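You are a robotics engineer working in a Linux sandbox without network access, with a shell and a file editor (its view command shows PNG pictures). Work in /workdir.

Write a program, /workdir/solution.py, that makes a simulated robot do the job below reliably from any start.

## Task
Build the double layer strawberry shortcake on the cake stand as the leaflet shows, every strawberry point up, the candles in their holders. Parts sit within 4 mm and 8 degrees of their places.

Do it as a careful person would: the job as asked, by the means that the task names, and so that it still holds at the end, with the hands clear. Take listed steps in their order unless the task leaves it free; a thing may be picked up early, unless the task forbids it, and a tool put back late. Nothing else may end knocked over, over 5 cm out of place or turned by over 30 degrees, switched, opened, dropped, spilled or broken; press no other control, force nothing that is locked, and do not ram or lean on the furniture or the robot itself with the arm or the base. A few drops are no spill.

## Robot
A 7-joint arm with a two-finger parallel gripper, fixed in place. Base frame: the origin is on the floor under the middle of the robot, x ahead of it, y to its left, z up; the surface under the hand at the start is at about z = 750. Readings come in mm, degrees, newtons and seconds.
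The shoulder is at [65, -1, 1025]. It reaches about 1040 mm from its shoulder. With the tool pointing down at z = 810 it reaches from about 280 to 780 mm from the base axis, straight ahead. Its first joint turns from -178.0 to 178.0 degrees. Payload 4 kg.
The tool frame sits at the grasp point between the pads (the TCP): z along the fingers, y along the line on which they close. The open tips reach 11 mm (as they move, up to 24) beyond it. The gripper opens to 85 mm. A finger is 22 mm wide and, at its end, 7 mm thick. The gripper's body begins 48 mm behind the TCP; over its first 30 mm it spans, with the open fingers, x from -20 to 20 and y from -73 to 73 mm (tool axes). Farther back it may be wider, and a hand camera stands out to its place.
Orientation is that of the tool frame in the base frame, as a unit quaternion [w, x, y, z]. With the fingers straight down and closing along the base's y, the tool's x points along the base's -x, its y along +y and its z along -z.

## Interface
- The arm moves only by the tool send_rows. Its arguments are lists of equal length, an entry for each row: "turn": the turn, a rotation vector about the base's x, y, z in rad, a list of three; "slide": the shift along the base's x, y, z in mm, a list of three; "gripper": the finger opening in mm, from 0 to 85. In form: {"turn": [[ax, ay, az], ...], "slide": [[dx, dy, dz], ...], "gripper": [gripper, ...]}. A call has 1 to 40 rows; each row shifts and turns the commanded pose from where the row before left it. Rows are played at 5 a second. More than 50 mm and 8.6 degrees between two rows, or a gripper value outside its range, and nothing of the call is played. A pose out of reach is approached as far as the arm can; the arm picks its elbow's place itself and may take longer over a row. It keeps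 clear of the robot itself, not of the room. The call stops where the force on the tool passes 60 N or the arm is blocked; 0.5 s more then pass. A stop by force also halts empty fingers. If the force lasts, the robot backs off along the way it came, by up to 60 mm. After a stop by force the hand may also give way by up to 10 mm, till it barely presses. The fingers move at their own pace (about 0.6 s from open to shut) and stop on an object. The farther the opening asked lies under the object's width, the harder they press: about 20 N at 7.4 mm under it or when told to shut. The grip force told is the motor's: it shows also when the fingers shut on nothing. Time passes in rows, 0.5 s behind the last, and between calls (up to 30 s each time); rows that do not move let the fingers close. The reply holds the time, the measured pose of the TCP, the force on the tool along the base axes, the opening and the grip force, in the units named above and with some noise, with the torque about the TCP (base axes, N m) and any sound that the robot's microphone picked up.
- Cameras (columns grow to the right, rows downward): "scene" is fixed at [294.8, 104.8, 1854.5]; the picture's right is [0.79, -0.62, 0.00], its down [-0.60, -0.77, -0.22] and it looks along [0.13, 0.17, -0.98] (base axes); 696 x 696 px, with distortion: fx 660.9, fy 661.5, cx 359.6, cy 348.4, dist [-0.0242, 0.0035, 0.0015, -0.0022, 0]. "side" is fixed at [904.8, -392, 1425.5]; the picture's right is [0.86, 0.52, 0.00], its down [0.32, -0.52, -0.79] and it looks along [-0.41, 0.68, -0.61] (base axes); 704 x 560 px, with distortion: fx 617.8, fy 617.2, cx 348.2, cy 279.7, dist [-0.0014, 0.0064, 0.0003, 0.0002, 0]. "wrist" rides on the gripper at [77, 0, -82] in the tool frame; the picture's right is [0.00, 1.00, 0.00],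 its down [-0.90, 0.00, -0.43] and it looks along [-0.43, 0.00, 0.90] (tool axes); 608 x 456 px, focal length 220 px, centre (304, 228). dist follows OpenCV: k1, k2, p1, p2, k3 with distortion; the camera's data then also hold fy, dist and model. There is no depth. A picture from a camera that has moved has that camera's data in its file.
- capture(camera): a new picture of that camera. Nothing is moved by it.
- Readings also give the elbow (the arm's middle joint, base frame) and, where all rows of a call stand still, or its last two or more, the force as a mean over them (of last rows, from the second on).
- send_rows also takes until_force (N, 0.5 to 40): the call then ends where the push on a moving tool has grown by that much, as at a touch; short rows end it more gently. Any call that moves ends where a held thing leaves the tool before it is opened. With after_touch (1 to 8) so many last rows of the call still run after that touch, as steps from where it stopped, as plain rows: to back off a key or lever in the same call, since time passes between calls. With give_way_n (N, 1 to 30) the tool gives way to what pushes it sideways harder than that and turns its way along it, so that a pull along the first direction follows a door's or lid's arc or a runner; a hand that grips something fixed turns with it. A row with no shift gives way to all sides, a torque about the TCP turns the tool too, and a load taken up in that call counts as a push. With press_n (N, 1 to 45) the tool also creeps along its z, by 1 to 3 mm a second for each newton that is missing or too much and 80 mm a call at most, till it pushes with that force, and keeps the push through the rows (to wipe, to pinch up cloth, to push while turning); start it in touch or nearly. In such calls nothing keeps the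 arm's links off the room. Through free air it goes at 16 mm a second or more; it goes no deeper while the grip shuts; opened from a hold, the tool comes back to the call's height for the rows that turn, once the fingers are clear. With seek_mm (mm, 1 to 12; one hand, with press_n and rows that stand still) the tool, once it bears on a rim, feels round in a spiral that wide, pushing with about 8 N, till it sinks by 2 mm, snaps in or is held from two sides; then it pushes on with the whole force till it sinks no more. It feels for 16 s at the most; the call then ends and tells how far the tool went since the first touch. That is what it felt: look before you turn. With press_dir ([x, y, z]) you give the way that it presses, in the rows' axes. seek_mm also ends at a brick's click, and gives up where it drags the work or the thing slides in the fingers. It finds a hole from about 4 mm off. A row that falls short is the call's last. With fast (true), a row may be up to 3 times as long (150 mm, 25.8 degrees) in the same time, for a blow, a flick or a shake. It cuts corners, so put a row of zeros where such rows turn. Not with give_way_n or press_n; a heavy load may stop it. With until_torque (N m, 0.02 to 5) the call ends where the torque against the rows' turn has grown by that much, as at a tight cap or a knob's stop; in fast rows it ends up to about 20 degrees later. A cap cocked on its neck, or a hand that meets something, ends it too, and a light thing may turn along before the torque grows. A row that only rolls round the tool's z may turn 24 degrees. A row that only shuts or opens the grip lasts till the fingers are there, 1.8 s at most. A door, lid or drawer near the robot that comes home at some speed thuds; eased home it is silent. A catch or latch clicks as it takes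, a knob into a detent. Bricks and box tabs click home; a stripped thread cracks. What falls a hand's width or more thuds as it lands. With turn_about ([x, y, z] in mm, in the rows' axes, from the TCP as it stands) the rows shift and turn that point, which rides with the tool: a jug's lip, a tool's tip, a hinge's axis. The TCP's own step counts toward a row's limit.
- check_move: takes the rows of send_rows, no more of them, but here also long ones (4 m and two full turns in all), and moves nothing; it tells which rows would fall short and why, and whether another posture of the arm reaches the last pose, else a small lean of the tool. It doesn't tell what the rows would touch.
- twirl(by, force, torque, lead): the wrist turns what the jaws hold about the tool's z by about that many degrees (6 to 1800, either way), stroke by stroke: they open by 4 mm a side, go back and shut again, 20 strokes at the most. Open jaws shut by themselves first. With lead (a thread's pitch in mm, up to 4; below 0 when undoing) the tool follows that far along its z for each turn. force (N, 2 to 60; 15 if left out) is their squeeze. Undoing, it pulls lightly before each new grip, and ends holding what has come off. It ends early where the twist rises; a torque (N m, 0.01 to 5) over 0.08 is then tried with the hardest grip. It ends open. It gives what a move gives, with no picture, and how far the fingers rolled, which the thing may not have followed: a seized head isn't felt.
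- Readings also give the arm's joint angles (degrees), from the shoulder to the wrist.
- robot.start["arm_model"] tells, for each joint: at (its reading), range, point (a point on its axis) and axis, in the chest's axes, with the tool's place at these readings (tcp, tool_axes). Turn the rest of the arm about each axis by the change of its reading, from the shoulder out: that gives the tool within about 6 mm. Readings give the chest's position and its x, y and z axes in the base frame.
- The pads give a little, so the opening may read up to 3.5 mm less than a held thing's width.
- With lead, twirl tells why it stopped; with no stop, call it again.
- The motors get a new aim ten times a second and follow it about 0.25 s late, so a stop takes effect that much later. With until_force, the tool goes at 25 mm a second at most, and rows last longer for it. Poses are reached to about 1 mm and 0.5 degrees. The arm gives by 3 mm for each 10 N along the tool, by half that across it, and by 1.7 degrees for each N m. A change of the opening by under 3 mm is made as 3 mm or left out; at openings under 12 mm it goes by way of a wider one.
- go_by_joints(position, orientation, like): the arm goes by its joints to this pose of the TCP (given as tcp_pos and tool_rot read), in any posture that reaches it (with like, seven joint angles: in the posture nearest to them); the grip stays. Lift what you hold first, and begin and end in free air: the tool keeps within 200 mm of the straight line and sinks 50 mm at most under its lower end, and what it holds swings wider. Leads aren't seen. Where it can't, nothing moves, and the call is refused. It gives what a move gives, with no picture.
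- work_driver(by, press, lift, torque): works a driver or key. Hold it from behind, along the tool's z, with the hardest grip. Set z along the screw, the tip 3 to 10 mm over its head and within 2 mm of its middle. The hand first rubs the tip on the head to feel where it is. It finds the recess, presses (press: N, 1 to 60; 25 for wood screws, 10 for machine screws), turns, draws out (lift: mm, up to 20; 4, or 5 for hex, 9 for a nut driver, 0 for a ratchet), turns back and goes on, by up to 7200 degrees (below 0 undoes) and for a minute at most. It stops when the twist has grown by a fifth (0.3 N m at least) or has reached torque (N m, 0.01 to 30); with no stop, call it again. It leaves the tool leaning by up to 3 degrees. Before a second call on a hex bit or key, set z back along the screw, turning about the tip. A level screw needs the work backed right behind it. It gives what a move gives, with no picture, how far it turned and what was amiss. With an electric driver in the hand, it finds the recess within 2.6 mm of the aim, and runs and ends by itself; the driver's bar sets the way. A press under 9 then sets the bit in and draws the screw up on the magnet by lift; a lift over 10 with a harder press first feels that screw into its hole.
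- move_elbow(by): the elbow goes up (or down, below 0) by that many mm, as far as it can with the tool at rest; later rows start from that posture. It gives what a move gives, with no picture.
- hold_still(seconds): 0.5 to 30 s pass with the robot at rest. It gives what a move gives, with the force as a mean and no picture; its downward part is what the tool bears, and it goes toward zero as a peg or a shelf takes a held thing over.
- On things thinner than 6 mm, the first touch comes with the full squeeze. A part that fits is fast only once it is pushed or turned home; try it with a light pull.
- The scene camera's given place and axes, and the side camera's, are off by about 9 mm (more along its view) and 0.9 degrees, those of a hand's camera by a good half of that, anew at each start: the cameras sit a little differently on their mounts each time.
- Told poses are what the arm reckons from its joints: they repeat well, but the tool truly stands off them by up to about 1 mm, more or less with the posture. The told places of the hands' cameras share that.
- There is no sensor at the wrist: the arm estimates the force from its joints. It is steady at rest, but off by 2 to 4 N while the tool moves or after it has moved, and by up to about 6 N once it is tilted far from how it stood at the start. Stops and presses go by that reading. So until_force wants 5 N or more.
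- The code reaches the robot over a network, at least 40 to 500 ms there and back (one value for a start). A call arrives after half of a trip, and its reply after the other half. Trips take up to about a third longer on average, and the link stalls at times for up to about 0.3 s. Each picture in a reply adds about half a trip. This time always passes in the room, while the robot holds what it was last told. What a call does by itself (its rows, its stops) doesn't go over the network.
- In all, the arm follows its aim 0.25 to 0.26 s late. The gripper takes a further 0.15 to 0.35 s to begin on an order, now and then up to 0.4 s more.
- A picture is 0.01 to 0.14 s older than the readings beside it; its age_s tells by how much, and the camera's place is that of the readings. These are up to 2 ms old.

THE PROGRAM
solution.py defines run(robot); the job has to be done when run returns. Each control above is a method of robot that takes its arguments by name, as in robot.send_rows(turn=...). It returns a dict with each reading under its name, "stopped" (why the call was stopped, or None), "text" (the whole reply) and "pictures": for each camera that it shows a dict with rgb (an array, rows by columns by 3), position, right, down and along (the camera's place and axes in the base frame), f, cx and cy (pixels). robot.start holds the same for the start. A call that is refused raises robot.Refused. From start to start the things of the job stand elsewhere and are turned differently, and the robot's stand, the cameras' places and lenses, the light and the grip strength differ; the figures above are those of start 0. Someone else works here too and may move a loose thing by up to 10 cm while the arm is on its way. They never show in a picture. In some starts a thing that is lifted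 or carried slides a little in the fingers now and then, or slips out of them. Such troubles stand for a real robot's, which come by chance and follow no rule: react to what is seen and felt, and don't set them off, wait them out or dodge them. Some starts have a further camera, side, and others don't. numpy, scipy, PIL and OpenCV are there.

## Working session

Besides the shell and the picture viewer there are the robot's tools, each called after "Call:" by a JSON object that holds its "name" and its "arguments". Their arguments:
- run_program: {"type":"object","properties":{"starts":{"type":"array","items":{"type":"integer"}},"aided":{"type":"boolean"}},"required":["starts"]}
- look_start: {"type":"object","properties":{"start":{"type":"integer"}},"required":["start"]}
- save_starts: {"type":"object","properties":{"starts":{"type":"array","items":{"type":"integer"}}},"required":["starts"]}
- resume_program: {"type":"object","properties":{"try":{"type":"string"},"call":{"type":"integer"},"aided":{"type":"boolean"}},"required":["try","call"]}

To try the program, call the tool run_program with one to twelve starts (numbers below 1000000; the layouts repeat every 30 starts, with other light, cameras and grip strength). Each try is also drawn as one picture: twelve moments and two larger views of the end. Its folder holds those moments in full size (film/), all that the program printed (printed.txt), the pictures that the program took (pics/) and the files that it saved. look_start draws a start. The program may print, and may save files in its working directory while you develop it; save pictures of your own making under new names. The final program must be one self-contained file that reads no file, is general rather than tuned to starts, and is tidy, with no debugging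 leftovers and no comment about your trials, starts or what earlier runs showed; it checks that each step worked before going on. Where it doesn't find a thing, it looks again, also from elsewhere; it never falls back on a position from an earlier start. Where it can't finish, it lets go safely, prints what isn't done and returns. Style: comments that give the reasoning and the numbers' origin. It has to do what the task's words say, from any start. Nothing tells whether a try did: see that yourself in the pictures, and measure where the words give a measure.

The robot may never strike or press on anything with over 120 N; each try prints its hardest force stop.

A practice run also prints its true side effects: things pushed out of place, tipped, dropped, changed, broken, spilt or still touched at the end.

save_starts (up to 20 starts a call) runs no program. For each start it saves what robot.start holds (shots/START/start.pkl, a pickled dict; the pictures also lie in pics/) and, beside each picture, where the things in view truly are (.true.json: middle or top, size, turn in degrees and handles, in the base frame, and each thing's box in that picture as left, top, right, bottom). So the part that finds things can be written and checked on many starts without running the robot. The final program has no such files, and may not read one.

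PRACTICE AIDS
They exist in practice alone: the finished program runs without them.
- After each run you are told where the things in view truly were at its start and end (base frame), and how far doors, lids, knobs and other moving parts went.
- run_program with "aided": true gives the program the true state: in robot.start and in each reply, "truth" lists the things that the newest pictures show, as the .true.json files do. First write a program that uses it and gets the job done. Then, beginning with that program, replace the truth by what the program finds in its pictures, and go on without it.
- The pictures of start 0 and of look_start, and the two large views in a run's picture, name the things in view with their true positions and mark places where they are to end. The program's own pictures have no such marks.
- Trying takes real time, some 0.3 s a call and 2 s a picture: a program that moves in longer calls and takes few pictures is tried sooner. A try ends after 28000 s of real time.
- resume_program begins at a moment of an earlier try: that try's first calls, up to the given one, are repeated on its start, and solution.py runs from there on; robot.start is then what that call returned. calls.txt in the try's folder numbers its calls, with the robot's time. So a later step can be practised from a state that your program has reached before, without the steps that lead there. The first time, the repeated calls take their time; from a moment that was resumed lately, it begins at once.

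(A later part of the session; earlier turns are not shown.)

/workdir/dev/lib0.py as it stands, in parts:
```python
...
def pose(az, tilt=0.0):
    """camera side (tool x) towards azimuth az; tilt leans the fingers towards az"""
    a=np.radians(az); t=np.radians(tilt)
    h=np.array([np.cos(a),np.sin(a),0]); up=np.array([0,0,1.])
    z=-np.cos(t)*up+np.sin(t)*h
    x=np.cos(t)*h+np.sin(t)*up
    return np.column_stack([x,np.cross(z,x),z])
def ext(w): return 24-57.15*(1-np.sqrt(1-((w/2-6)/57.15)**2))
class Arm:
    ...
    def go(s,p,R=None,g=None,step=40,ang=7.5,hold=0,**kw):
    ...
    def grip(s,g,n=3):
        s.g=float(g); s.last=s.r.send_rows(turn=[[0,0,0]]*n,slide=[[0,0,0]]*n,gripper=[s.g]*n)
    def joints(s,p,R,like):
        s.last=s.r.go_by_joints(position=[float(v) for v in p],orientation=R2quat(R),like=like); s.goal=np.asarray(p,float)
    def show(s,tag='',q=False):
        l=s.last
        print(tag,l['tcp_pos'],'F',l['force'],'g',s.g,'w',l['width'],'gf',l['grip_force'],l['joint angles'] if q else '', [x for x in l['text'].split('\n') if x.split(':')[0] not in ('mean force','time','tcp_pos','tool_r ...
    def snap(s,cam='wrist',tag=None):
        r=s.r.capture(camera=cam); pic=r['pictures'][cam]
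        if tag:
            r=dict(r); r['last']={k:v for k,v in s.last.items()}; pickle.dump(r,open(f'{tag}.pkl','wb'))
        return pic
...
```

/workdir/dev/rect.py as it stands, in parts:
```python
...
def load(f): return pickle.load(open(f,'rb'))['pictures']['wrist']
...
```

```bash
cd /workdir && ls && ls dev runs view && cat dev/lib0.py && cat dev/t9.py
```

```text
dev
pics
runs
shots
solution.py
start0
view
dev:
ba0.py
geo.py
he0.npy
leaf.py
leafplane.npy
lib0.py
m1.py
m2.py
m3.py
m4.py
mont.py
rect.py
t1.py
t2.py
t3.py
t4.py
t5.py
t6.py
t7.py
t8.py
t9.py

runs:
002_start0
003_start0
004_start0
005_start0
006_start0
007_start0
008_start0
009_start0
010_start0

view:
L2.png
L3.png
L4.png
L5.png
L6.png
L7.png
L8.png
h0.png
h1.png
h2.png
hg46.png
hg55.png
hg61.png
leaf.png
m.png
m2.png
sc0.png
sc12.png
sc18.png
sc6.png
sd0.png
sd6.png
import numpy as np, cv2, pickle, time
from scipy.spatial.transform import Rotation as Rot

def quat2R(q): return Rot.from_quat([q[1],q[2],q[3],q[0]]).as_matrix()
def R2quat(R):
    q=Rot.from_matrix(R).as_quat(); return [float(q[3]),float(q[0]),float(q[1]),float(q[2])]
def pose(az, tilt=0.0):
    """camera side (tool x) towards azimuth az; tilt leans the fingers towards az"""
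    a=np.radians(az); t=np.radians(tilt)
    h=np.array([np.cos(a),np.sin(a),0]); up=np.array([0,0,1.])
    z=-np.cos(t)*up+np.sin(t)*h
    x=np.cos(t)*h+np.sin(t)*up
    return np.column_stack([x,np.cross(z,x),z])
def ext(w): return 24-57.15*(1-np.sqrt(1-((w/2-6)/57.15)**2))
class Arm:
    def __init__(s,robot):
        s.r=robot; s.last=robot.start; s.g=float(min(85,robot.start['width'])); s.goal=s.p
    @property
    def p(s): return np.array(s.last['tcp_pos'],float)
    @property
    def R(s): return quat2R(s.last['tool_rot'])
    def go(s,p,R=None,g=None,step=40,ang=7.5,hold=0,**kw):
        R=s.R if R is None else R
        if g is not None: s.g=float(g)
        d=np.asarray(p,float)-s.p; rv=Rot.from_matrix(R@s.R.T).as_rotvec()
        n=max(1,int(np.ceil(np.linalg.norm(d)/step)),int(np.ceil(np.degrees(np.linalg.norm(rv))/ang)))
        t=[(rv/n).tolist()]*n+[[0,0,0]]*hold; sl=[(d/n).tolist()]*n+[[0,0,0]]*hold
        for i in range(0,len(t),40):
            s.last=s.r.send_rows(turn=t[i:i+40],slide=sl[i:i+40],gripper=[s.g]*len(t[i:i+40]),**kw)
            if s.last['stopped']: print('STOP',s.last['stopped']); break
        s.goal=np.asarray(p,float)
        return s.last
    def grip(s,g,n=3):
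        s.g=float(g); s.last=s.r.send_rows(turn=[[0,0,0]]*n,slide=[[0,0,0]]*n,gripper=[s.g]*n)
    def joints(s,p,R,like):
        s.last=s.r.go_by_joints(position=[float(v) for v in p],orientation=R2quat(R),like=like); s.goal=np.asarray(p,float)
    def show(s,tag='',q=False):
        l=s.last
        print(tag,l['tcp_pos'],'F',l['force'],'g',s.g,'w',l['width'],'gf',l['grip_force'],l['joint angles'] if q else '', [x for x in l['text'].split('\n') if x.split(':')[0] not in ('mean force','time','tcp_pos','tool_rot','force','torque','width','grip_force','joint angles','elbow','chest position','chest axes') and not x.startswith('joints allow')])
    def snap(s,cam='wrist',tag=None):
        r=s.r.capture(camera=cam); pic=r['pictures'][cam]
        if tag:
            r=dict(r); r['last']={k:v for k,v in s.last.items()}; pickle.dump(r,open(f'{tag}.pkl','wb'))
        return pic
def truth(r,name): return [(t['centre'],t['yaw'],t['tilt']) for t in r['truth'] if name in t['name']]
def tr(robot,n='bottom'):
    r=robot.capture(camera='side'); return [(t['centre'],t['yaw'],t['tilt']) for t in r['truth'] if n in t['name']]
def pol(r,a): return np.array([r*np.cos(np.radians(a)),r*np.sin(np.radians(a)),0])
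def watch(A,n=5):
    o=[(A.last['width'],A.last['grip_force'])]
    for i in range(n):
        A.last=A.r.hold_still(seconds=.5 if i<3 else 3); o.append((A.last['width'],A.last['grip_force']))
    return o
def run(robot):
    A=Arm(robot); Z=np.array([0,0,1.])
    A.joints([298,349,950],pose(45),[45,20,0,90,0,70,0])
    A.go([500,300,960]); 
    R=pose(55,10); c=np.array([767,181,0])-pol(13.5,55)
    p=c+pol(2,55)+Z*(828+2+2)-R[:,2]*ext(56)
    A.go(p+[0,0,40],R); A.go(p,R,step=10,hold=2); A.show('at',1); A.snap(tag='s0')
    for g in [60,59,58,57,56,54,52]:
        A.grip(68); A.grip(g,1); print(g,watch(A)); A.snap(tag=f's{g}'); A.grip(70); robot.hold_still(seconds=2); A.snap(tag=f'r{g}')
    A.grip(85); A.go(p+[0,0,60]); print(tr(robot,'top'))
```

View /workdir/start0/pics/000_side.png

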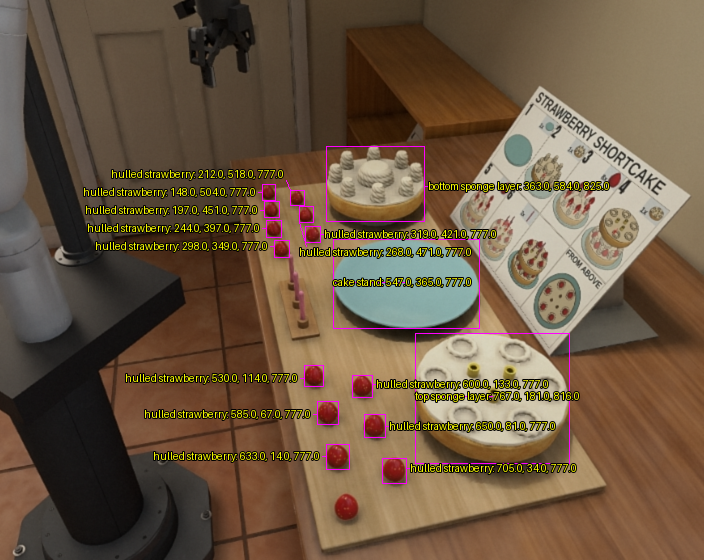

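View /workdir/start0/pics/000_scene.png

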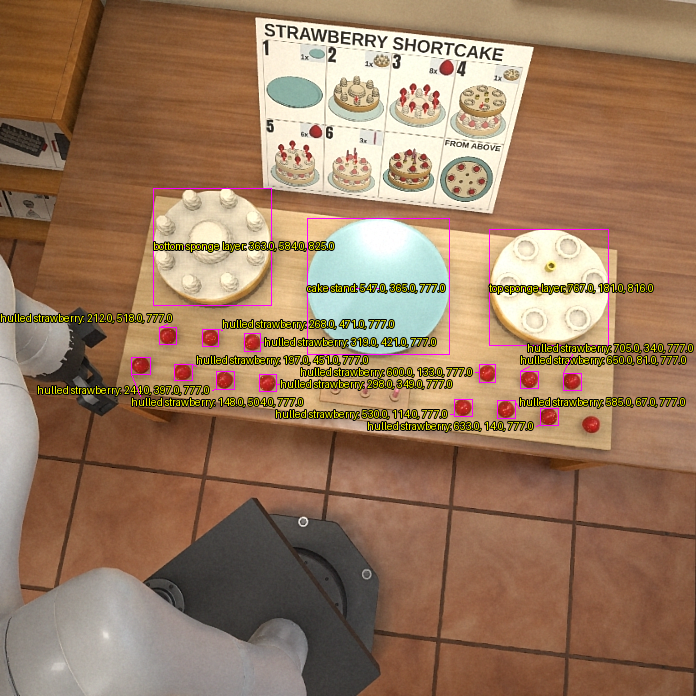

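```bash
cd /workdir && for i in 5 6 7 8; do echo "--- t$i"; cat dev/t$i.py; done; ls runs/*; cat dev/m3.py dev/m4.py dev/m2.py dev/rect.py dev/mont.py
```

```text
--- t5
def run(robot):
    A=Arm(robot)
    A.joints([298,349,950],pose(45),[45,20,0,90,0,70,0]); A.show('home',1)
    A.go([500,300,960]); 
    R=pose(55,17); c=np.array([767,181])-13.5*np.array([np.cos(np.radians(55)),np.sin(np.radians(55))])
    z=R[:,2]; tip=np.r_[c,828+0+11*np.sin(np.radians(17))]+np.r_[z[:2]/np.linalg.norm(z[:2]),0]*2
    p=tip-z*ext(61)
    A.go(p+[0,0,60],R); A.show('over',1); A.go(p,R,step=10,hold=2); A.show('at',1); A.snap(tag='h0')
    for g in [64,61,58,55,52,49,46]:
        A.grip(g); A.show(' grip'); A.snap(tag=f'hg{g}')
        if A.last['grip_force']>14: break
    A.go(p+[0,0,20],R,step=2,hold=3); A.show('lift'); r=robot.capture(camera='side'); print(truth(r,'top')); A.snap(tag='h1')
    A.last=robot.hold_still(seconds=3); A.show('still'); r=robot.capture(camera='side'); print(truth(r,'top'))
    A.go(p+[0,0,3],R,step=4,hold=3); A.show('down'); A.grip(85); A.go(p+[0,0,60]); A.snap(tag='h2')
--- t6
def run(robot):
    A=Arm(robot)
    A.joints([298,349,950],pose(45),[45,20,0,90,0,70,0])
    C=np.array([363,584,0.]); R=pose(45); Z=np.array([0,0,1.])
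    A.go(C+930*Z,R); A.snap(tag='b0')
    for h in [20,15,10,6,3]:
        A.grip(76); A.go(C+(828+h+ext(66))*Z,R,step=10); o=[]
        for g in [70,67,64,61,58,55,52]:
            A.grip(g); o.append((g,A.last['width'],A.last['grip_force']))
            if A.last['grip_force']>2: break
        print('h',h,A.p[2],o[-2:])
    for gl in [62,59,56]:
        A.grip(76); A.go(C+(829.5+ext(gl+2))*Z,R,step=10); A.show('at')
        A.grip(gl+6); A.grip(gl); A.show('grip')
        A.last=robot.hold_still(seconds=2); A.show('still')
        z0=A.p[2]
        for dz in (3,6,20):
            A.go(C+(z0+dz)*Z,R,step=2,hold=3); r=robot.capture(camera='side'); A.show(f'lift {truth(r,"bottom")}')
        A.last=robot.hold_still(seconds=3); r=robot.capture(camera='side'); A.show(f'still {truth(r,"bottom")}')
        ok=truth(r,'bottom')[0][0][2]>835
        if ok:
            A.go(C+(z0+1)*Z,R,step=3); A.grip(80); A.go(C+(z0+20)*Z,R,step=2,hold=3); A.show('empty'); break
    A.grip(85); A.go(C+930*Z,R); A.snap(tag='b1')
--- t7
def run(robot):
    A=Arm(robot)
    A.joints([298,349,950],pose(45),[45,20,0,90,0,70,0])
    C=np.array([363,584,0.]); R=pose(45); Z=np.array([0,0,1.])
    A.go(C+930*Z,R); A.snap(tag='b0')
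    for gl in [54,46,30]:
        A.grip(76); A.go(C+(829+ext(68))*Z,R,step=10)
        A.grip(67); 
        n=6; dz=ext(max(gl,40)+4)-ext(68)
        A.last=robot.send_rows(turn=[[0,0,0]]*n,slide=[[0,0,dz/n]]*n,gripper=list(np.linspace(64,gl,n))); A.g=gl; A.show('grip')
        A.last=robot.hold_still(seconds=2); A.show('still'); A.snap(tag=f'g{gl}')
        z0=A.p[2]
        for dz in (2,4,20):
            A.go(C+(z0+dz)*Z,R,step=2,hold=3); r=robot.capture(camera='side'); A.show(f'lift {truth(r,"bottom")}')
        A.last=robot.hold_still(seconds=3); r=robot.capture(camera='side'); A.show(f'still {truth(r,"bottom")}')
        ok=truth(r,'bottom')[0][0][2]>835
        if ok:
            A.go(C+(z0+1)*Z,R,step=3); A.grip(80); A.go(C+(z0+20)*Z,R,step=2,hold=3); A.show('empty'); break
    A.grip(85); A.go(C+930*Z,R); A.snap(tag='b1')
--- t8
def tr(robot,n='bottom'):
    r=robot.capture(camera='side'); return [(t['centre'],t['yaw'],t['tilt']) for t in r['truth'] if n in t['name'] or 'stand' in t['name']]
def pol(r,a): return np.array([r*np.cos(np.radians(a)),r*np.sin(np.radians(a)),0])
def run(robot):
    A=Arm(robot)
    A.joints([298,349,950],pose(45),[45,20,0,90,0,70,0])
    C=np.array([363,584,0.]); S=np.array([547,365,0.]); Z=np.array([0,0,1.])
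    a=-57.5; p=C+pol(80,a); R=pose(a+180); z=828+3+23.5
    A.go(p+930*Z,R,g=42); A.go(p+z*Z,R,step=10,hold=2); A.show('at',1)
    for g in [30,27,24,21,18]:
        A.grip(g); A.show('grip')
        if A.last['grip_force']>4: break
    A.snap(tag='p0')
    A.go(p+(z+10)*Z,R,step=2,hold=2); A.show(f'lift {tr(robot)}'); A.snap(tag='p1')
    q=S+pol(80,-67.5)
    for k in range(1,9):
        s=k/8; A.go(p+(q-p)*s+(z+10)*Z,pose(a+180-10*s),step=6,hold=2); A.show(f'{k} {tr(robot)}')
    A.go(q+(z)*Z,step=2,hold=2); A.show(f'down {tr(robot)}'); A.grip(42); A.go(q+930*Z); A.go(S+930*Z,pose(45),g=85); A.snap(tag='p2');A.show(f'end {tr(robot)}')
runs/002_start0:
b_side.pkl
b_top.pkl
b_top2.pkl
c_top.pkl
calls.txt
film
film.png
pics
printed.txt
s_top.pkl
solution.py
t_side.pkl
t_top.pkl
t_top2.pkl

runs/003_start0:
L2.pkl
L3.pkl
L4.pkl
L5.pkl
L6.pkl
L7.pkl
L8.pkl
cal0.pkl
cal1.pkl
cal2.pkl
cal3.pkl
cal4.pkl
cal5.pkl
cal6.pkl
calls.txt
cand0.pkl
cand1.pkl
cand2.pkl
film
film.png
pics
printed.txt
solution.py
top0.pkl
top1.pkl
top2.pkl
top3.pkl
top4.pkl

runs/004_start0:
calls.txt
film
film.png
held197.pkl
held244.pkl
held298.pkl
m0.pkl
m1.pkl
pics
printed.txt
solution.py

runs/005_start0:
calls.txt
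film
film.png
h0.pkl
h1.pkl
m1.pkl
pics
printed.txt
solution.py

runs/006_start0:
calls.txt
film
film.png
h0.pkl
h1.pkl
h2.pkl
hg46.pkl
hg49.pkl
hg52.pkl
hg55.pkl
hg58.pkl
hg61.pkl
hg64.pkl
pics
printed.txt
solution.py

runs/007_start0:
b0.pkl
b1.pkl
calls.txt
film
film.png
pics
printed.txt
solution.py

runs/008_start0:
b0.pkl
b1.pkl
calls.txt
film
film.png
g46.pkl
g54.pkl
pics
printed.txt
solution.py

runs/009_start0:
calls.txt
film
film.png
p0.pkl
p1.pkl
p2.pkl
pics
printed.txt
solution.py

runs/010_start0:
calls.txt
film
film.png
pics
printed.txt
r52.pkl
r54.pkl
r56.pkl
r57.pkl
r58.pkl
r59.pkl
r60.pkl
s0.pkl
s52.pkl
s54.pkl
s56.pkl
s57.pkl
s58.pkl
s59.pkl
s60.pkl
solution.py
import sys; sys.path.insert(0,'dev')
from m2 import *
def outline(p,C,z):
    a=np.radians(np.arange(0,360,2.)); r=np.arange(70,115,.25)
    P=np.stack([C[0]+np.cos(a)[:,None]*r,C[1]+np.sin(a)[:,None]*r,np.full((len(a),len(r)),z)],-1); uv=proj(p,P)
    f=p['rgb'].astype(np.float32); s=f[...,2]/(f[...,0]+1)
    v=ndi.map_coordinates(ndi.gaussian_filter(s,.7),[uv[...,1],uv[...,0]],order=1,cval=np.nan); g=-np.diff(v,axis=1)
    return np.degrees(a),r[np.nan_to_num(g).argmax(1)]
for f,C in [('007_start0/b0',(363,584)),('007_start0/b1',(362,583)),('008_start0/b1',(364,583))]:
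    a,r=outline(load(f'runs/{f}.pkl'),C,827.5)
    print(f,[round(float(np.median(r[(abs((a-b+180)%360-180)<7)])),1) for b in (-32,148,58,238,13,193,103,283)])
ims=[]
for f,C in [('002_start0/b_side',(363,584)),('002_start0/t_side',(767,181))]:
    p=load(f'runs/{f}.pkl'); im=cv2.resize(p['rgb'],None,fx=4,fy=4,interpolation=cv2.INTER_CUBIC); a=np.radians(np.arange(0,360,3.))
    for c,r,z,col in [(C,65,762,(0,255,0)),(C,95,790,(0,0,255)),(C,97,826,(255,0,0)),((547,365),122,792,(255,0,255)),((547,365),122,786,(255,255,0))]:
        for u,v in proj(p,np.c_[c[0]+r*np.cos(a),c[1]+r*np.sin(a),a*0+z]): cv2.circle(im,(int(u*4+1.5),int(v*4+1.5)),1,col,-1)
    ims.append(im[600:1150,300:1700] if 'b_' in f else im[600:1150,550:1950])
Image.fromarray(np.vstack(ims)).save('view/m.png')
import sys,glob; sys.path.insert(0,'dev')
from m2 import *
run=sorted(glob.glob('runs/*'))[-1]
def span(f):
    p=load(f); im=rect(p,[767,181,828],ex,ey,230,4,5).astype(np.float32); im=rect(p,np.array([767,181,828])+ey*35,ex,ey,230,6,5).astype(np.float32).mean(0)
    s=ndi.gaussian_filter1d(im[:,2]/im[:,0],2); g=np.diff(s); return (g[800:].argmin()+800-g[:350].argmax())/5
s0=span(run+'/s0.pkl'); print(s0)
for g in [60,59,58,57,56,54,52]: print(g,round(span(f'{run}/s{g}.pkl')/s0,3),round(span(f'{run}/r{g}.pkl')/s0,3))
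import sys; sys.path.insert(0,'dev')
from rect import *
def circ(im,s,pts,col=(255,0,0)):
    im=im.copy(); h,w=im.shape[:2]
    for x,y,r in pts: cv2.circle(im,(int((w/2+x*s-.5)*16),int((h/2-y*s-.5)*16)),int(r*s*16),col,1,cv2.LINE_AA,4)
    return im
pol=lambda r,a0,n,rr:[(r*np.cos(np.radians(a0+360/n*k)),r*np.sin(np.radians(a0+360/n*k)),rr) for k in range(n)]
ex=np.array([np.cos(np.radians(-35)),np.sin(np.radians(-35)),0]); ey=np.cross([0,0,1],ex)
if __name__=='__main__':
    ims=[circ(rect(load('runs/006_start0/'+n+'.pkl'),c,ex,ey,220,220,3.2),3.2,pol(72,0,6,22)+pol(27,90,3,7.5)+[(0,0,97.5)]) for n,c in [('h0',[767,181,828]),('h2',[769,180,828])]]
    Image.fromarray(np.hstack(ims)).save('view/m.png')
import sys; sys.path.insert(0,'dev')
from ba0 import *
from PIL import Image, ImageDraw
HE=np.load('dev/he0.npy')
def load(f): return pickle.load(open(f,'rb'))['pictures']['wrist']
def proj(p,P,he=None):
    he=HE if he is None else he
    o,R=cam(p,he); q=(P-o)@R
    return np.stack([q[...,0]/q[...,2]*p['f']+p['cx']-.5,q[...,1]/q[...,2]*p['f']+p['cy']-.5],-1)
def rect(p,O,ex,ey,w,h,s):
    u,v=np.meshgrid((np.arange(int(w*s))+.5)/s-w/2,h/2-(np.arange(int(h*s))+.5)/s)
    m=proj(p,np.array(O)+u[...,None]*np.array(ex)+v[...,None]*np.array(ey)).astype(np.float32)
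    return cv2.remap(p['rgb'],m[...,0],m[...,1],cv2.INTER_CUBIC)
import sys,pickle
from PIL import Image, ImageDraw
out=sys.argv[1]; cols=int(sys.argv[2]); sc=float(sys.argv[3]); fs=sys.argv[4:]
ims=[]
for f in fs:
    if f.endswith('.pkl'):
        d=pickle.load(open(f,'rb')); im=Image.fromarray(list(d['pictures'].values())[0]['rgb'])
    else: im=Image.open(f).convert('RGB')
    im=im.resize((int(im.width*sc),int(im.height*sc)),Image.LANCZOS); ImageDraw.Draw(im).text((3,3),f.split('/')[-1],fill=(255,255,0)); ims.append(im)
w=max(i.width for i in ims);h=max(i.height for i in ims)
S=Image.new('RGB',(w*cols,h*((len(ims)+cols-1)//cols)))
for k,i in enumerate(ims): S.paste(i,((k%cols)*w,(k//cols)*h))
S.save(out)
```

```bash
cd /workdir && for i in 006 007 008; do echo "--- $i"; cut -c1-220 runs/${i}_start0/printed.txt | head -70; done
```

```text
--- 006
home t 6.3 [298.4, 348.9, 949.5] err [ 0.4 -0.1 -0.5] F [-0.7, 1.4, -0.6] g 85.0 w 85.1 gf 0.1 [56.3, 21.0, 1.3, 99.3, -0.7, 59.7, -9.5] []
over t 11.3 [757.2, 168.4, 909.4] err [-0.1  1.2  0.5] F [-1.4, 1.1, 0.6] g 85.0 w 85.1 gf 0.0 [6.6, 55.3, -4.8, 45.9, -8.9, 67.5, 48.6] []
at t 14.6 [758.4, 166.2, 849.1] err [ 1.1 -1.   0.2] F [-0.9, 0.7, 0.8] g 85.0 w 85.1 gf 0.0 [5.9, 57.8, -5.5, 51.9, -9.1, 58.6, 50.5] []
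 grip t 16.7 [758.1, 166.5, 849.0] err [ 0.8 -0.7  0.1] F [-1.5, 1.2, 1.6] g 64.0 w 64.4 gf 0.5  []
 grip t 18.6 [757.5, 166.8, 849.2] err [ 0.2 -0.4  0.3] F [-1.9, 1.7, 1.1] g 61.0 w 61.6 gf 2.0  ['stopped in row 3: the held thing left the tool; the commanded pose is now the measured one']
 grip t 20.7 [757.5, 166.9, 849.7] err [ 0.2 -0.3  0.8] F [-0.9, 1.6, 2.0] g 58.0 w 60.0 gf 5.3  []
 grip t 22.6 [757.1, 167.0, 850.5] err [-0.2 -0.2  1.6] F [-0.8, 1.4, 3.1] g 55.0 w 57.2 gf 6.4  []
 grip t 24.4 [757.5, 166.7, 850.9] err [ 0.2 -0.5  2. ] F [-0.4, 1.2, 3.0] g 52.0 w 54.7 gf 7.1  []
 grip t 27.0 [757.7, 166.5, 851.2] err [ 0.4 -0.7  2.3] F [1.1, -0.1, 3.6] g 49.0 w 52.4 gf 9.5  []
 grip t 29.2 [757.4, 166.7, 851.8] err [ 0.1 -0.5  2.9] F [-3.5, 0.4, 5.6] g 46.0 w 50.0 gf 10.7  []
lift t 33.2 [758.1, 167.6, 866.3] err [ 0.8  0.4 -2.6] F [-1.1, 0.5, -4.4] g 46.0 w 48.8 gf 6.4  []
[([768.0, 178.0, 827.0], -35.0, 10)]
still t 37.6 [758.1, 167.7, 866.2] err [ 0.8  0.5 -2.7] F [-0.8, 0.5, -4.9] g 46.0 w 48.8 gf 6.9  []
[([768.0, 178.0, 827.0], -35.0, 9)]
down t 40.1 [757.1, 167.2, 853.7] err [-0.2  0.   1.8] F [-1.5, 0.3, 1.7] g 46.0 w 48.8 gf 7.1  []
--- 007
h 20 865.2 [(58, 58.3, 0.1), (55, 56.4, 3.8)]
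h 15 860.9 [(61, 61.6, 0.4), (58, 59.7, 3.2)]
h 10 855.8 [(64, 64.8, 0.4), (61, 62.3, 3.8)]
h 6 851.1 [(67, 67.3, 0.0), (64, 65.5, 2.4)]
h 3 848.8 [(67, 68.0, 1.0), (64, 65.9, 4.6)]
at t 55.9 [363.6, 583.5, 847.6] err [ 0.6 -0.5  0.4] F [0.0, 0.5, -1.2] g 76.0 w 76.8 gf 0.0  []
grip t 60.0 [363.7, 583.2, 848.7] err [ 0.7 -0.8  1.5] F [0.3, -0.3, 1.3] g 62.0 w 64.4 gf 5.1  []
still t 62.7 [364.2, 583.2, 849.2] err [ 1.2 -0.8  2. ] F [-0.4, -1.2, 2.0] g 62.0 w 64.8 gf 6.0  []
lift [([362.0, 585.0, 825.0], -34.0, 1)] t 64.6 [362.5, 585.1, 850.2] err [-0.5  1.1 -2. ] F [1.5, -0.3, 0.0] g 62.0 w 63.6 gf 4.0  []
STOP stopped in row 4: the held thing left the tool; the commanded pose is now the measured one
lift [([363.0, 584.0, 825.0], -33.0, 0)] t 66.2 [362.6, 584.0, 854.9] err [-0.4  0.  -0.3] F [-0.8, 0.5, -1.4] g 62.0 w 62.9 gf 2.2  ['stopped in row 4: the held thing left the tool; the commanded pose is now the measure
lift [([363.0, 584.0, 825.0], -33.0, 0)] t 69.5 [362.6, 583.9, 869.7] err [-0.4 -0.1  0.5] F [-0.1, 1.1, -2.1] g 62.0 w 61.6 gf 0.0  []
still [([363.0, 584.0, 825.0], -33.0, 0)] t 73.6 [362.6, 583.9, 869.6] err [-0.4 -0.1  0.4] F [-0.2, 1.0, -1.8] g 62.0 w 61.6 gf 0.0  []
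at t 77.0 [363.6, 584.4, 848.0] err [0.6 0.4 0. ] F [-0.3, 0.4, 0.7] g 76.0 w 76.4 gf 0.1  []
grip t 81.2 [363.0, 585.2, 849.3] err [0.  1.2 1.3] F [-1.4, 1.6, 2.8] g 59.0 w 62.3 gf 6.5  []
still t 83.9 [363.2, 585.2, 850.0] err [0.2 1.2 2. ] F [-0.6, 1.0, 3.4] g 59.0 w 61.9 gf 6.1  []
lift [([363.0, 583.0, 825.0], -32.0, 1)] t 85.6 [363.6, 582.8, 851.0] err [ 0.6 -1.2 -2. ] F [1.6, 2.1, -0.2] g 59.0 w 61.2 gf 4.7  []
STOP stopped in row 6: the held thing left the tool; the commanded pose is now the measured one
lift [([362.0, 584.0, 825.0], -31.0, 0)] t 87.9 [362.2, 584.4, 855.4] err [-0.8  0.4 -0.6] F [-0.1, 0.0, -2.1] g 59.0 w 60.0 gf 2.5  ['stopped in row 6: the held thing left the tool; the commanded pose is now the measure
lift [([362.0, 584.0, 825.0], -31.0, 0)] t 91.2 [363.4, 584.0, 870.2] err [0.4 0.  0.2] F [-0.7, 1.3, -1.1] g 59.0 w 58.7 gf 0.1  []
still [([362.0, 584.0, 825.0], -31.0, 0)] t 95.2 [363.4, 584.0, 870.2] err [0.4 0.  0.2] F [-0.8, 1.2, -1.2] g 59.0 w 58.7 gf 0.2  []
at t 98.8 [362.9, 584.8, 848.4] err [-0.1  0.8 -0.3] F [-0.9, 0.4, 0.6] g 76.0 w 76.8 gf 0.0  []
grip t 102.8 [364.3, 583.1, 850.6] err [ 1.3 -0.9  1.9] F [0.2, -1.3, 3.2] g 56.0 w 58.7 gf 7.0  []
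still t 105.6 [364.2, 583.3, 850.6] err [ 1.2 -0.7  1.9] F [0.1, -1.2, 2.8] g 56.0 w 58.7 gf 6.4  []
lift [([361.0, 585.0, 825.0], -30.0, 2)] t 107.3 [361.9, 585.6, 851.5] err [-1.1  1.6 -2.1] F [0.6, 1.1, 1.5] g 56.0 w 58.3 gf 5.7  []
lift [([362.0, 583.0, 825.0], -30.0, 0)] t 109.6 [362.8, 583.3, 856.3] err [-0.2 -0.7 -0.3] F [-0.9, -1.3, -2.3] g 56.0 w 57.2 gf 3.4  []
STOP stopped in row 3: the held thing left the tool; the commanded pose is now the measured one
lift [([362.0, 583.0, 825.0], -30.0, 0)] t 111.1 [362.7, 583.5, 861.0] err [-0.3 -0.5 -9.6] F [-1.2, 0.4, -2.3] g 56.0 w 56.8 gf 2.6  ['stopped in row 3: the held thing left the tool; the commanded pose is now the measur
still [([362.0, 583.0, 824.0], -30.0, 1)] t 115.2 [363.6, 583.2, 862.1] err [ 0.6 -0.8 -8.5] F [0.6, 0.1, 2.2] g 56.0 w 57.6 gf 4.5  []
--- 008
grip [363.7, 584.1, 848.7] F [-1.2, -0.9, 1.0] g 54 w 57.2 gf 9.2  []
still [364.3, 583.1, 848.9] F [-1.5, -1.5, 1.2] g 54 w 56.8 gf 6.9  []
lift [([363.0, 585.0, 825.0], -34.0, 2)] [363.1, 585.3, 850.5] F [0.5, -0.8, 0.7] g 54 w 56.4 gf 5.7  []
lift [([363.0, 584.0, 825.0], -34.0, 0)] [363.0, 583.9, 851.8] F [-0.1, 1.5, -2.5] g 54 w 56.0 gf 5.5  []
STOP stopped in row 8: the held thing left the tool; the commanded pose is now the measured one
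lift [([362.0, 584.0, 825.0], -30.0, 0)] [362.7, 583.4, 865.5] F [-0.2, 0.2, -3.4] g 54 w 54.3 gf 2.4  ['stopped in row 8: the held thing left the tool; the commanded pose is now the measured one']
still [([362.0, 584.0, 825.0], -30.0, 0)] [363.1, 582.9, 866.0] F [0.2, -1.1, 0.4] g 54 w 55.3 gf 4.0  []
grip [362.5, 583.9, 848.6] F [0.4, 0.6, -2.3] g 46 w 57.2 gf 16.6  []
still [362.5, 583.9, 850.2] F [-1.4, 0.7, -0.5] g 46 w 50.4 gf 10.9  []
lift [([364.0, 583.0, 826.0], -30.0, 0)] [363.7, 583.5, 850.4] F [-0.1, 1.1, -4.4] g 46 w 49.6 gf 9.6  []
lift [([363.0, 584.0, 829.0], -30.0, 0)] [363.3, 584.8, 854.1] F [-1.3, -0.5, -6.0] g 46 w 49.2 gf 8.8  []
lift [([363.0, 583.0, 847.0], -30.0, 0)] [362.7, 584.0, 871.7] F [-0.2, 0.6, -5.8] g 46 w 49.2 gf 9.1  []
still [([363.0, 583.0, 846.0], -30.0, 0)] [362.6, 584.0, 871.5] F [-0.3, 0.6, -6.0] g 46 w 49.2 gf 8.3  []
empty [362.5, 584.7, 871.0] F [0.1, 0.6, -1.3] g 80.0 w 80.0 gf 0.0  []
```

```bash
cd /workdir && cat > dev/t10.py <<'EOF'
def tr(robot,n='bottom'):
    r=robot.capture(camera='side'); return [(t['centre'],t['yaw'],t['tilt']) for t in r['truth'] if n in t['name']]
def watch(A,n=3):
    o=[(A.last['width'],A.last['grip_force'])]
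    for i in range(n):
        A.last=A.r.hold_still(seconds=1 if i<2 else 3); o.append((A.last['width'],A.last['grip_force']))
    return o
def run(robot):
    A=Arm(robot); Z=np.array([0,0,1.])
    A.joints([298,349,950],pose(45),[45,20,0,90,0,70,0])
    C=np.array([363,584,0.]); R=pose(45)
    A.go(C+930*Z,R); A.snap(tag='b0')
    A.grip(76); z0=828.5+ext(52); A.go(C+z0*Z,R,step=10,hold=2); A.show('at')
    for g in [70,67,64,61,58,55,52,49,46]:
        A.grip(g,1); print(g,watch(A),A.p)
        if g<=52:
            A.go(C+(z0+5)*Z,R,step=1.5,hold=2); t=tr(robot); A.show(f'lift {t}')
            if t[0][0][2]>=827: break
            A.go(C+z0*Z,R,step=1.5,hold=2); A.show('back')
    A.go(C+(z0+20)*Z,R,step=2,hold=2); A.show(f'lift {tr(robot)}')
    A.last=robot.hold_still(seconds=10); A.show(f'still {tr(robot)}')
    A.go(C+(z0+1)*Z,R,step=3); A.grip(80); robot.hold_still(seconds=4)
    A.grip(85); A.go(C+930*Z,R); A.snap(tag='b1')
EOF
cat dev/lib0.py dev/t10.py > solution.py
```

```text
(no output)
```

Call:
{"name": "run_program", "arguments": {"starts": [0], "aided": true}}

```text
start 0: the program ran to its end; ended at 131 s after 60 calls; force stops 0; side effects: cake lower broken; picture: runs/011_start0/film.png
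truly, at the start (base frame, mm): cake stand middle [547.0, 365.0, 777.0], turned -45.0 degrees; bottom sponge layer middle [363.0, 584.0, 825.0], turned -35.0 degrees; top sponge layer middle [767.0, 181.0, 816.0], turned -35.0 degrees; hulled strawberry middle [298.0, 349.0, 777.0], turned -45.0 degrees; hulled strawberry middle [319.0, 421.0, 777.0], turned 2.0 degrees; hulled strawberry middle [244.0, 397.0, 777.0], turned 49.0 degrees; hulled strawberry middle [268.0, 471.0, 777.0], turned 96.0 degrees; hulled strawberry middle [197.0, 451.0, 777.0], turned 143.0 degrees; hulled strawberry middle [212.0, 518.0, 777.0], turned -170.0 degrees; hulled strawberry middle [148.0, 504.0, 777.0], turned -123.0 degrees; hulled strawberry middle [530.0, 114.0, 777.0], turned -76.0 degrees; hulled strawberry middle [600.0, 133.0, 777.0], turned -29.0 degrees; hulled strawberry middle [585.0, 67.0, 777.0], turned 18.0 degrees; hulled strawberry middle [650.0, 81.0, 777.0], turned 65.0 degrees; hulled strawberry middle [633.0, 14.0, 777.0], turned 112.0 degrees; hulled strawberry middle [705.0, 34.0, 777.0], turned 159.0 degrees
truly, at the end (base frame, mm): cake stand middle [547.0, 365.0, 777.0], turned -45.0 degrees; bottom sponge layer middle [365.0, 582.0, 825.0], turned -30.0 degrees; top sponge layer middle [767.0, 181.0, 816.0], turned -35.0 degrees; hulled strawberry middle [298.0, 349.0, 777.0], turned -45.0 degrees; hulled strawberry middle [319.0, 421.0, 777.0], turned 2.0 degrees; hulled strawberry middle [244.0, 397.0, 777.0], turned 49.0 degrees; hulled strawberry middle [268.0, 471.0, 777.0], turned 96.0 degrees; hulled strawberry middle [197.0, 451.0, 777.0], turned 143.0 degrees; hulled strawberry middle [213.0, 518.0, 777.0], turned -170.0 degrees; hulled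 strawberry middle [148.0, 504.0, 777.0], turned -123.0 degrees; hulled strawberry middle [530.0, 114.0, 777.0], turned -76.0 degrees; hulled strawberry middle [600.0, 133.0, 777.0], turned -29.0 degrees; hulled strawberry middle [585.0, 67.0, 777.0], turned 18.0 degrees; hulled strawberry middle [650.0, 81.0, 777.0], turned 65.0 degrees; hulled strawberry middle [633.0, 14.0, 777.0], turned 112.0 degrees; hulled strawberry middle [705.0, 34.0, 777.0], turned 159.0 degrees
at [363.3, 583.8, 849.7] F [-0.9, 0.4, 1.1] g 76.0 w 76.0 gf 0.0  []
70 [(70.5, 0.0), (69.9, 0.0), (69.9, 0.0), (69.9, 0.1)] [363.3 583.8 849.8]
67 [(67.6, 0.3), (67.3, 0.9), (67.3, 0.5), (67.3, 0.0)] [363.3 583.8 849.9]
64 [(65.9, 3.3), (65.9, 3.8), (65.5, 3.6), (65.2, 2.7)] [363.5 583.7 849.8]
61 [(63.6, 6.7), (63.3, 4.9), (63.3, 4.6), (63.6, 5.9)] [362.5 585.  851.4]
58 [(61.6, 8.5), (60.4, 6.2), (60.4, 6.1), (60.4, 6.5)] [361.9 585.5 851.8]
55 [(58.3, 8.4), (58.0, 6.8), (57.6, 6.8), (57.6, 7.1)] [361.8 585.2 852. ]
52 [(56.0, 9.8), (54.7, 7.8), (54.7, 7.5), (54.3, 6.6)] [361.5 586.2 851.6]
lift [([365.0, 583.0, 825.0], -31.0, 1)] [365.6, 581.6, 854.8] F [1.1, -0.3, 3.9] g 52.0 w 54.3 gf 6.4  []
back [361.5, 586.0, 851.4] F [-1.4, 0.0, 7.9] g 52.0 w 55.7 gf 9.4  []
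49 [(53.6, 10.4), (52.8, 8.7), (52.4, 8.0), (52.4, 8.0)] [361.  586.2 849.3]
lift [([363.0, 584.0, 824.0], -30.0, 5)] [363.0, 583.6, 851.8] F [-0.9, 2.1, 2.3] g 49.0 w 52.1 gf 7.2  []
back [361.9, 584.2, 850.6] F [-2.1, 2.7, 3.9] g 49.0 w 52.4 gf 8.2  []
46 [(50.4, 10.9), (49.6, 9.9), (49.6, 9.2), (49.6, 9.3)] [363.1 584.  850.5]
lift [([364.0, 583.0, 824.0], -30.0, 5)] [364.1, 582.8, 852.1] F [-0.2, 0.8, 2.8] g 46.0 w 49.2 gf 8.0  []
back [362.6, 584.3, 850.9] F [0.3, 0.8, 5.5] g 46.0 w 49.6 gf 9.1  []
lift [([363.0, 584.0, 824.0], -30.0, 4)] [363.1, 584.5, 865.1] F [-1.2, 2.1, -2.7] g 46.0 w 47.1 gf 2.6  []
still [([364.0, 583.0, 823.0], -30.0, 5)] [362.9, 584.1, 865.5] F [-2.7, 3.4, -0.1] g 46.0 w 48.1 gf 4.2  []
```

```bash
cd /workdir && python3 dev/mont.py view/m.png 2 1.2 runs/011_start0/b0.pkl runs/011_start0/b1.pkl runs/008_start0/g46.pkl runs/008_start0/b1.pkl
```

```text
(no output)
```

View /workdir/view/m.png

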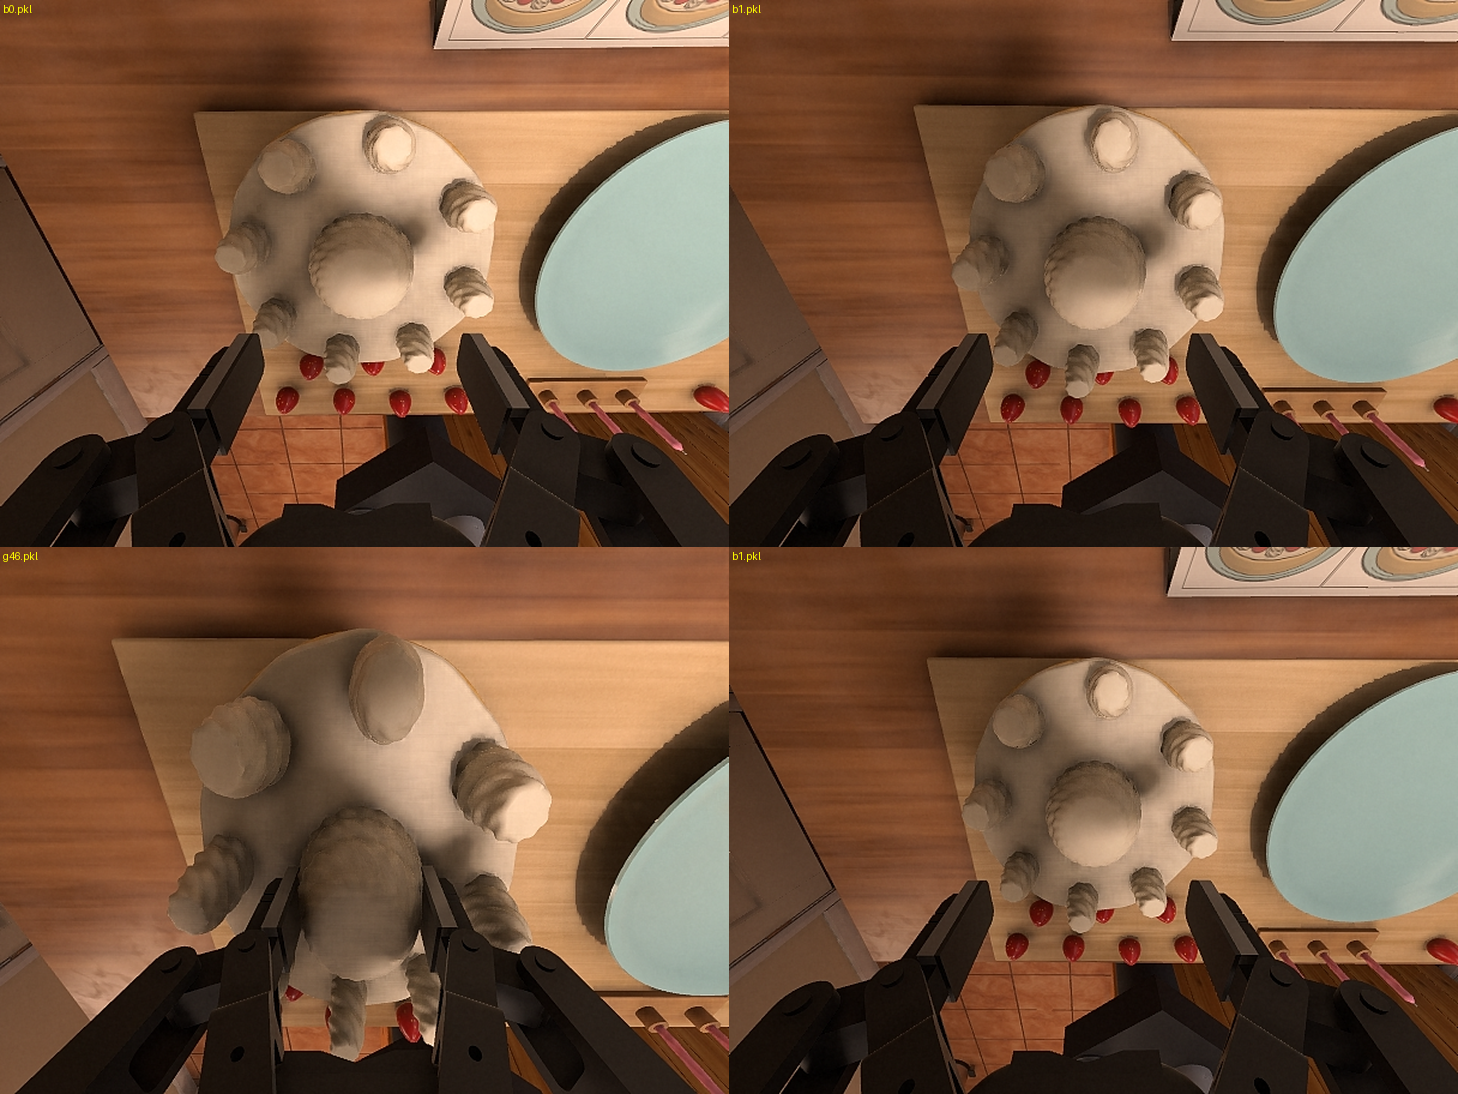

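```bash
cd /workdir && python3 - <<'EOF'
import json,glob,pickle
d=json.load(open(glob.glob('shots/0/pics/*side*.true.json')[0]))
print(json.dumps(d)[:1200])
import sys; sys.path.insert(0,'dev')
from m2 import *
ims=[]
for f in ['002_start0/b_side','002_start0/t_side']:
    p=load(f'runs/{f}.pkl'); print(p['position'],p['along']); ims.append(cv2.resize(p['rgb'],None,fx=2.4,fy=2.4,interpolation=cv2.INTER_CUBIC)[250:720])
Image.fromarray(np.vstack(ims)).save('view/m.png')
EOF
```

```text
{"time_s": 0.0, "things": [{"name": "cake stand", "centre": [547.0, 365.0, 777.0], "size": [244.0, 244.0, 30.0], "yaw": -45.0, "tilt": 0, "foot_top_z": [762.0, 792.0], "box": [333, 239, 479, 328]}, {"name": "bottom sponge layer", "centre": [363.0, 584.0, 825.0], "size": [195.0, 195.0, 71.0], "yaw": -35.0, "tilt": 0, "foot_top_z": [790.0, 861.0], "box": [326, 146, 424, 221]}, {"name": "top sponge layer", "centre": [767.0, 181.0, 816.0], "size": [195.0, 195.0, 53.0], "yaw": -35.0, "tilt": 0, "foot_top_z": [790.0, 843.0], "box": [415, 333, 569, 463]}, {"name": "hulled strawberry", "centre": [298.0, 349.0, 777.0], "size": [28.0, 28.0, 30.0], "yaw": -45.0, "tilt": 0, "foot_top_z": [762.0, 792.0], "box": [274, 240, 289, 257]}, {"name": "hulled strawberry", "centre": [319.0, 421.0, 777.0], "size": [28.0, 28.0, 30.0], "yaw": 2.0, "tilt": 0, "foot_top_z": [762.0, 792.0], "box": [305, 226, 320, 242]}, {"name": "hulled strawberry", "centre": [244.0, 397.0, 777.0], "size": [28.0, 28.0, 30.0], "yaw": 49.0, "tilt": 0, "foot_top_z": [762.0, 792.0], "box": [266, 220, 281, 237]}, {"name": "hulled strawberry", "centre": [268.0, 471.0, 777.0], "size": [28.0, 28.0, 30.0], "yaw": 96.0, "tilt": 0, "foot
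[177.5 398.4 884.5] [ 0.6661  0.6654 -0.3371]
[525.9  24.1 888.6] [ 0.6329  0.6983 -0.3344]
```

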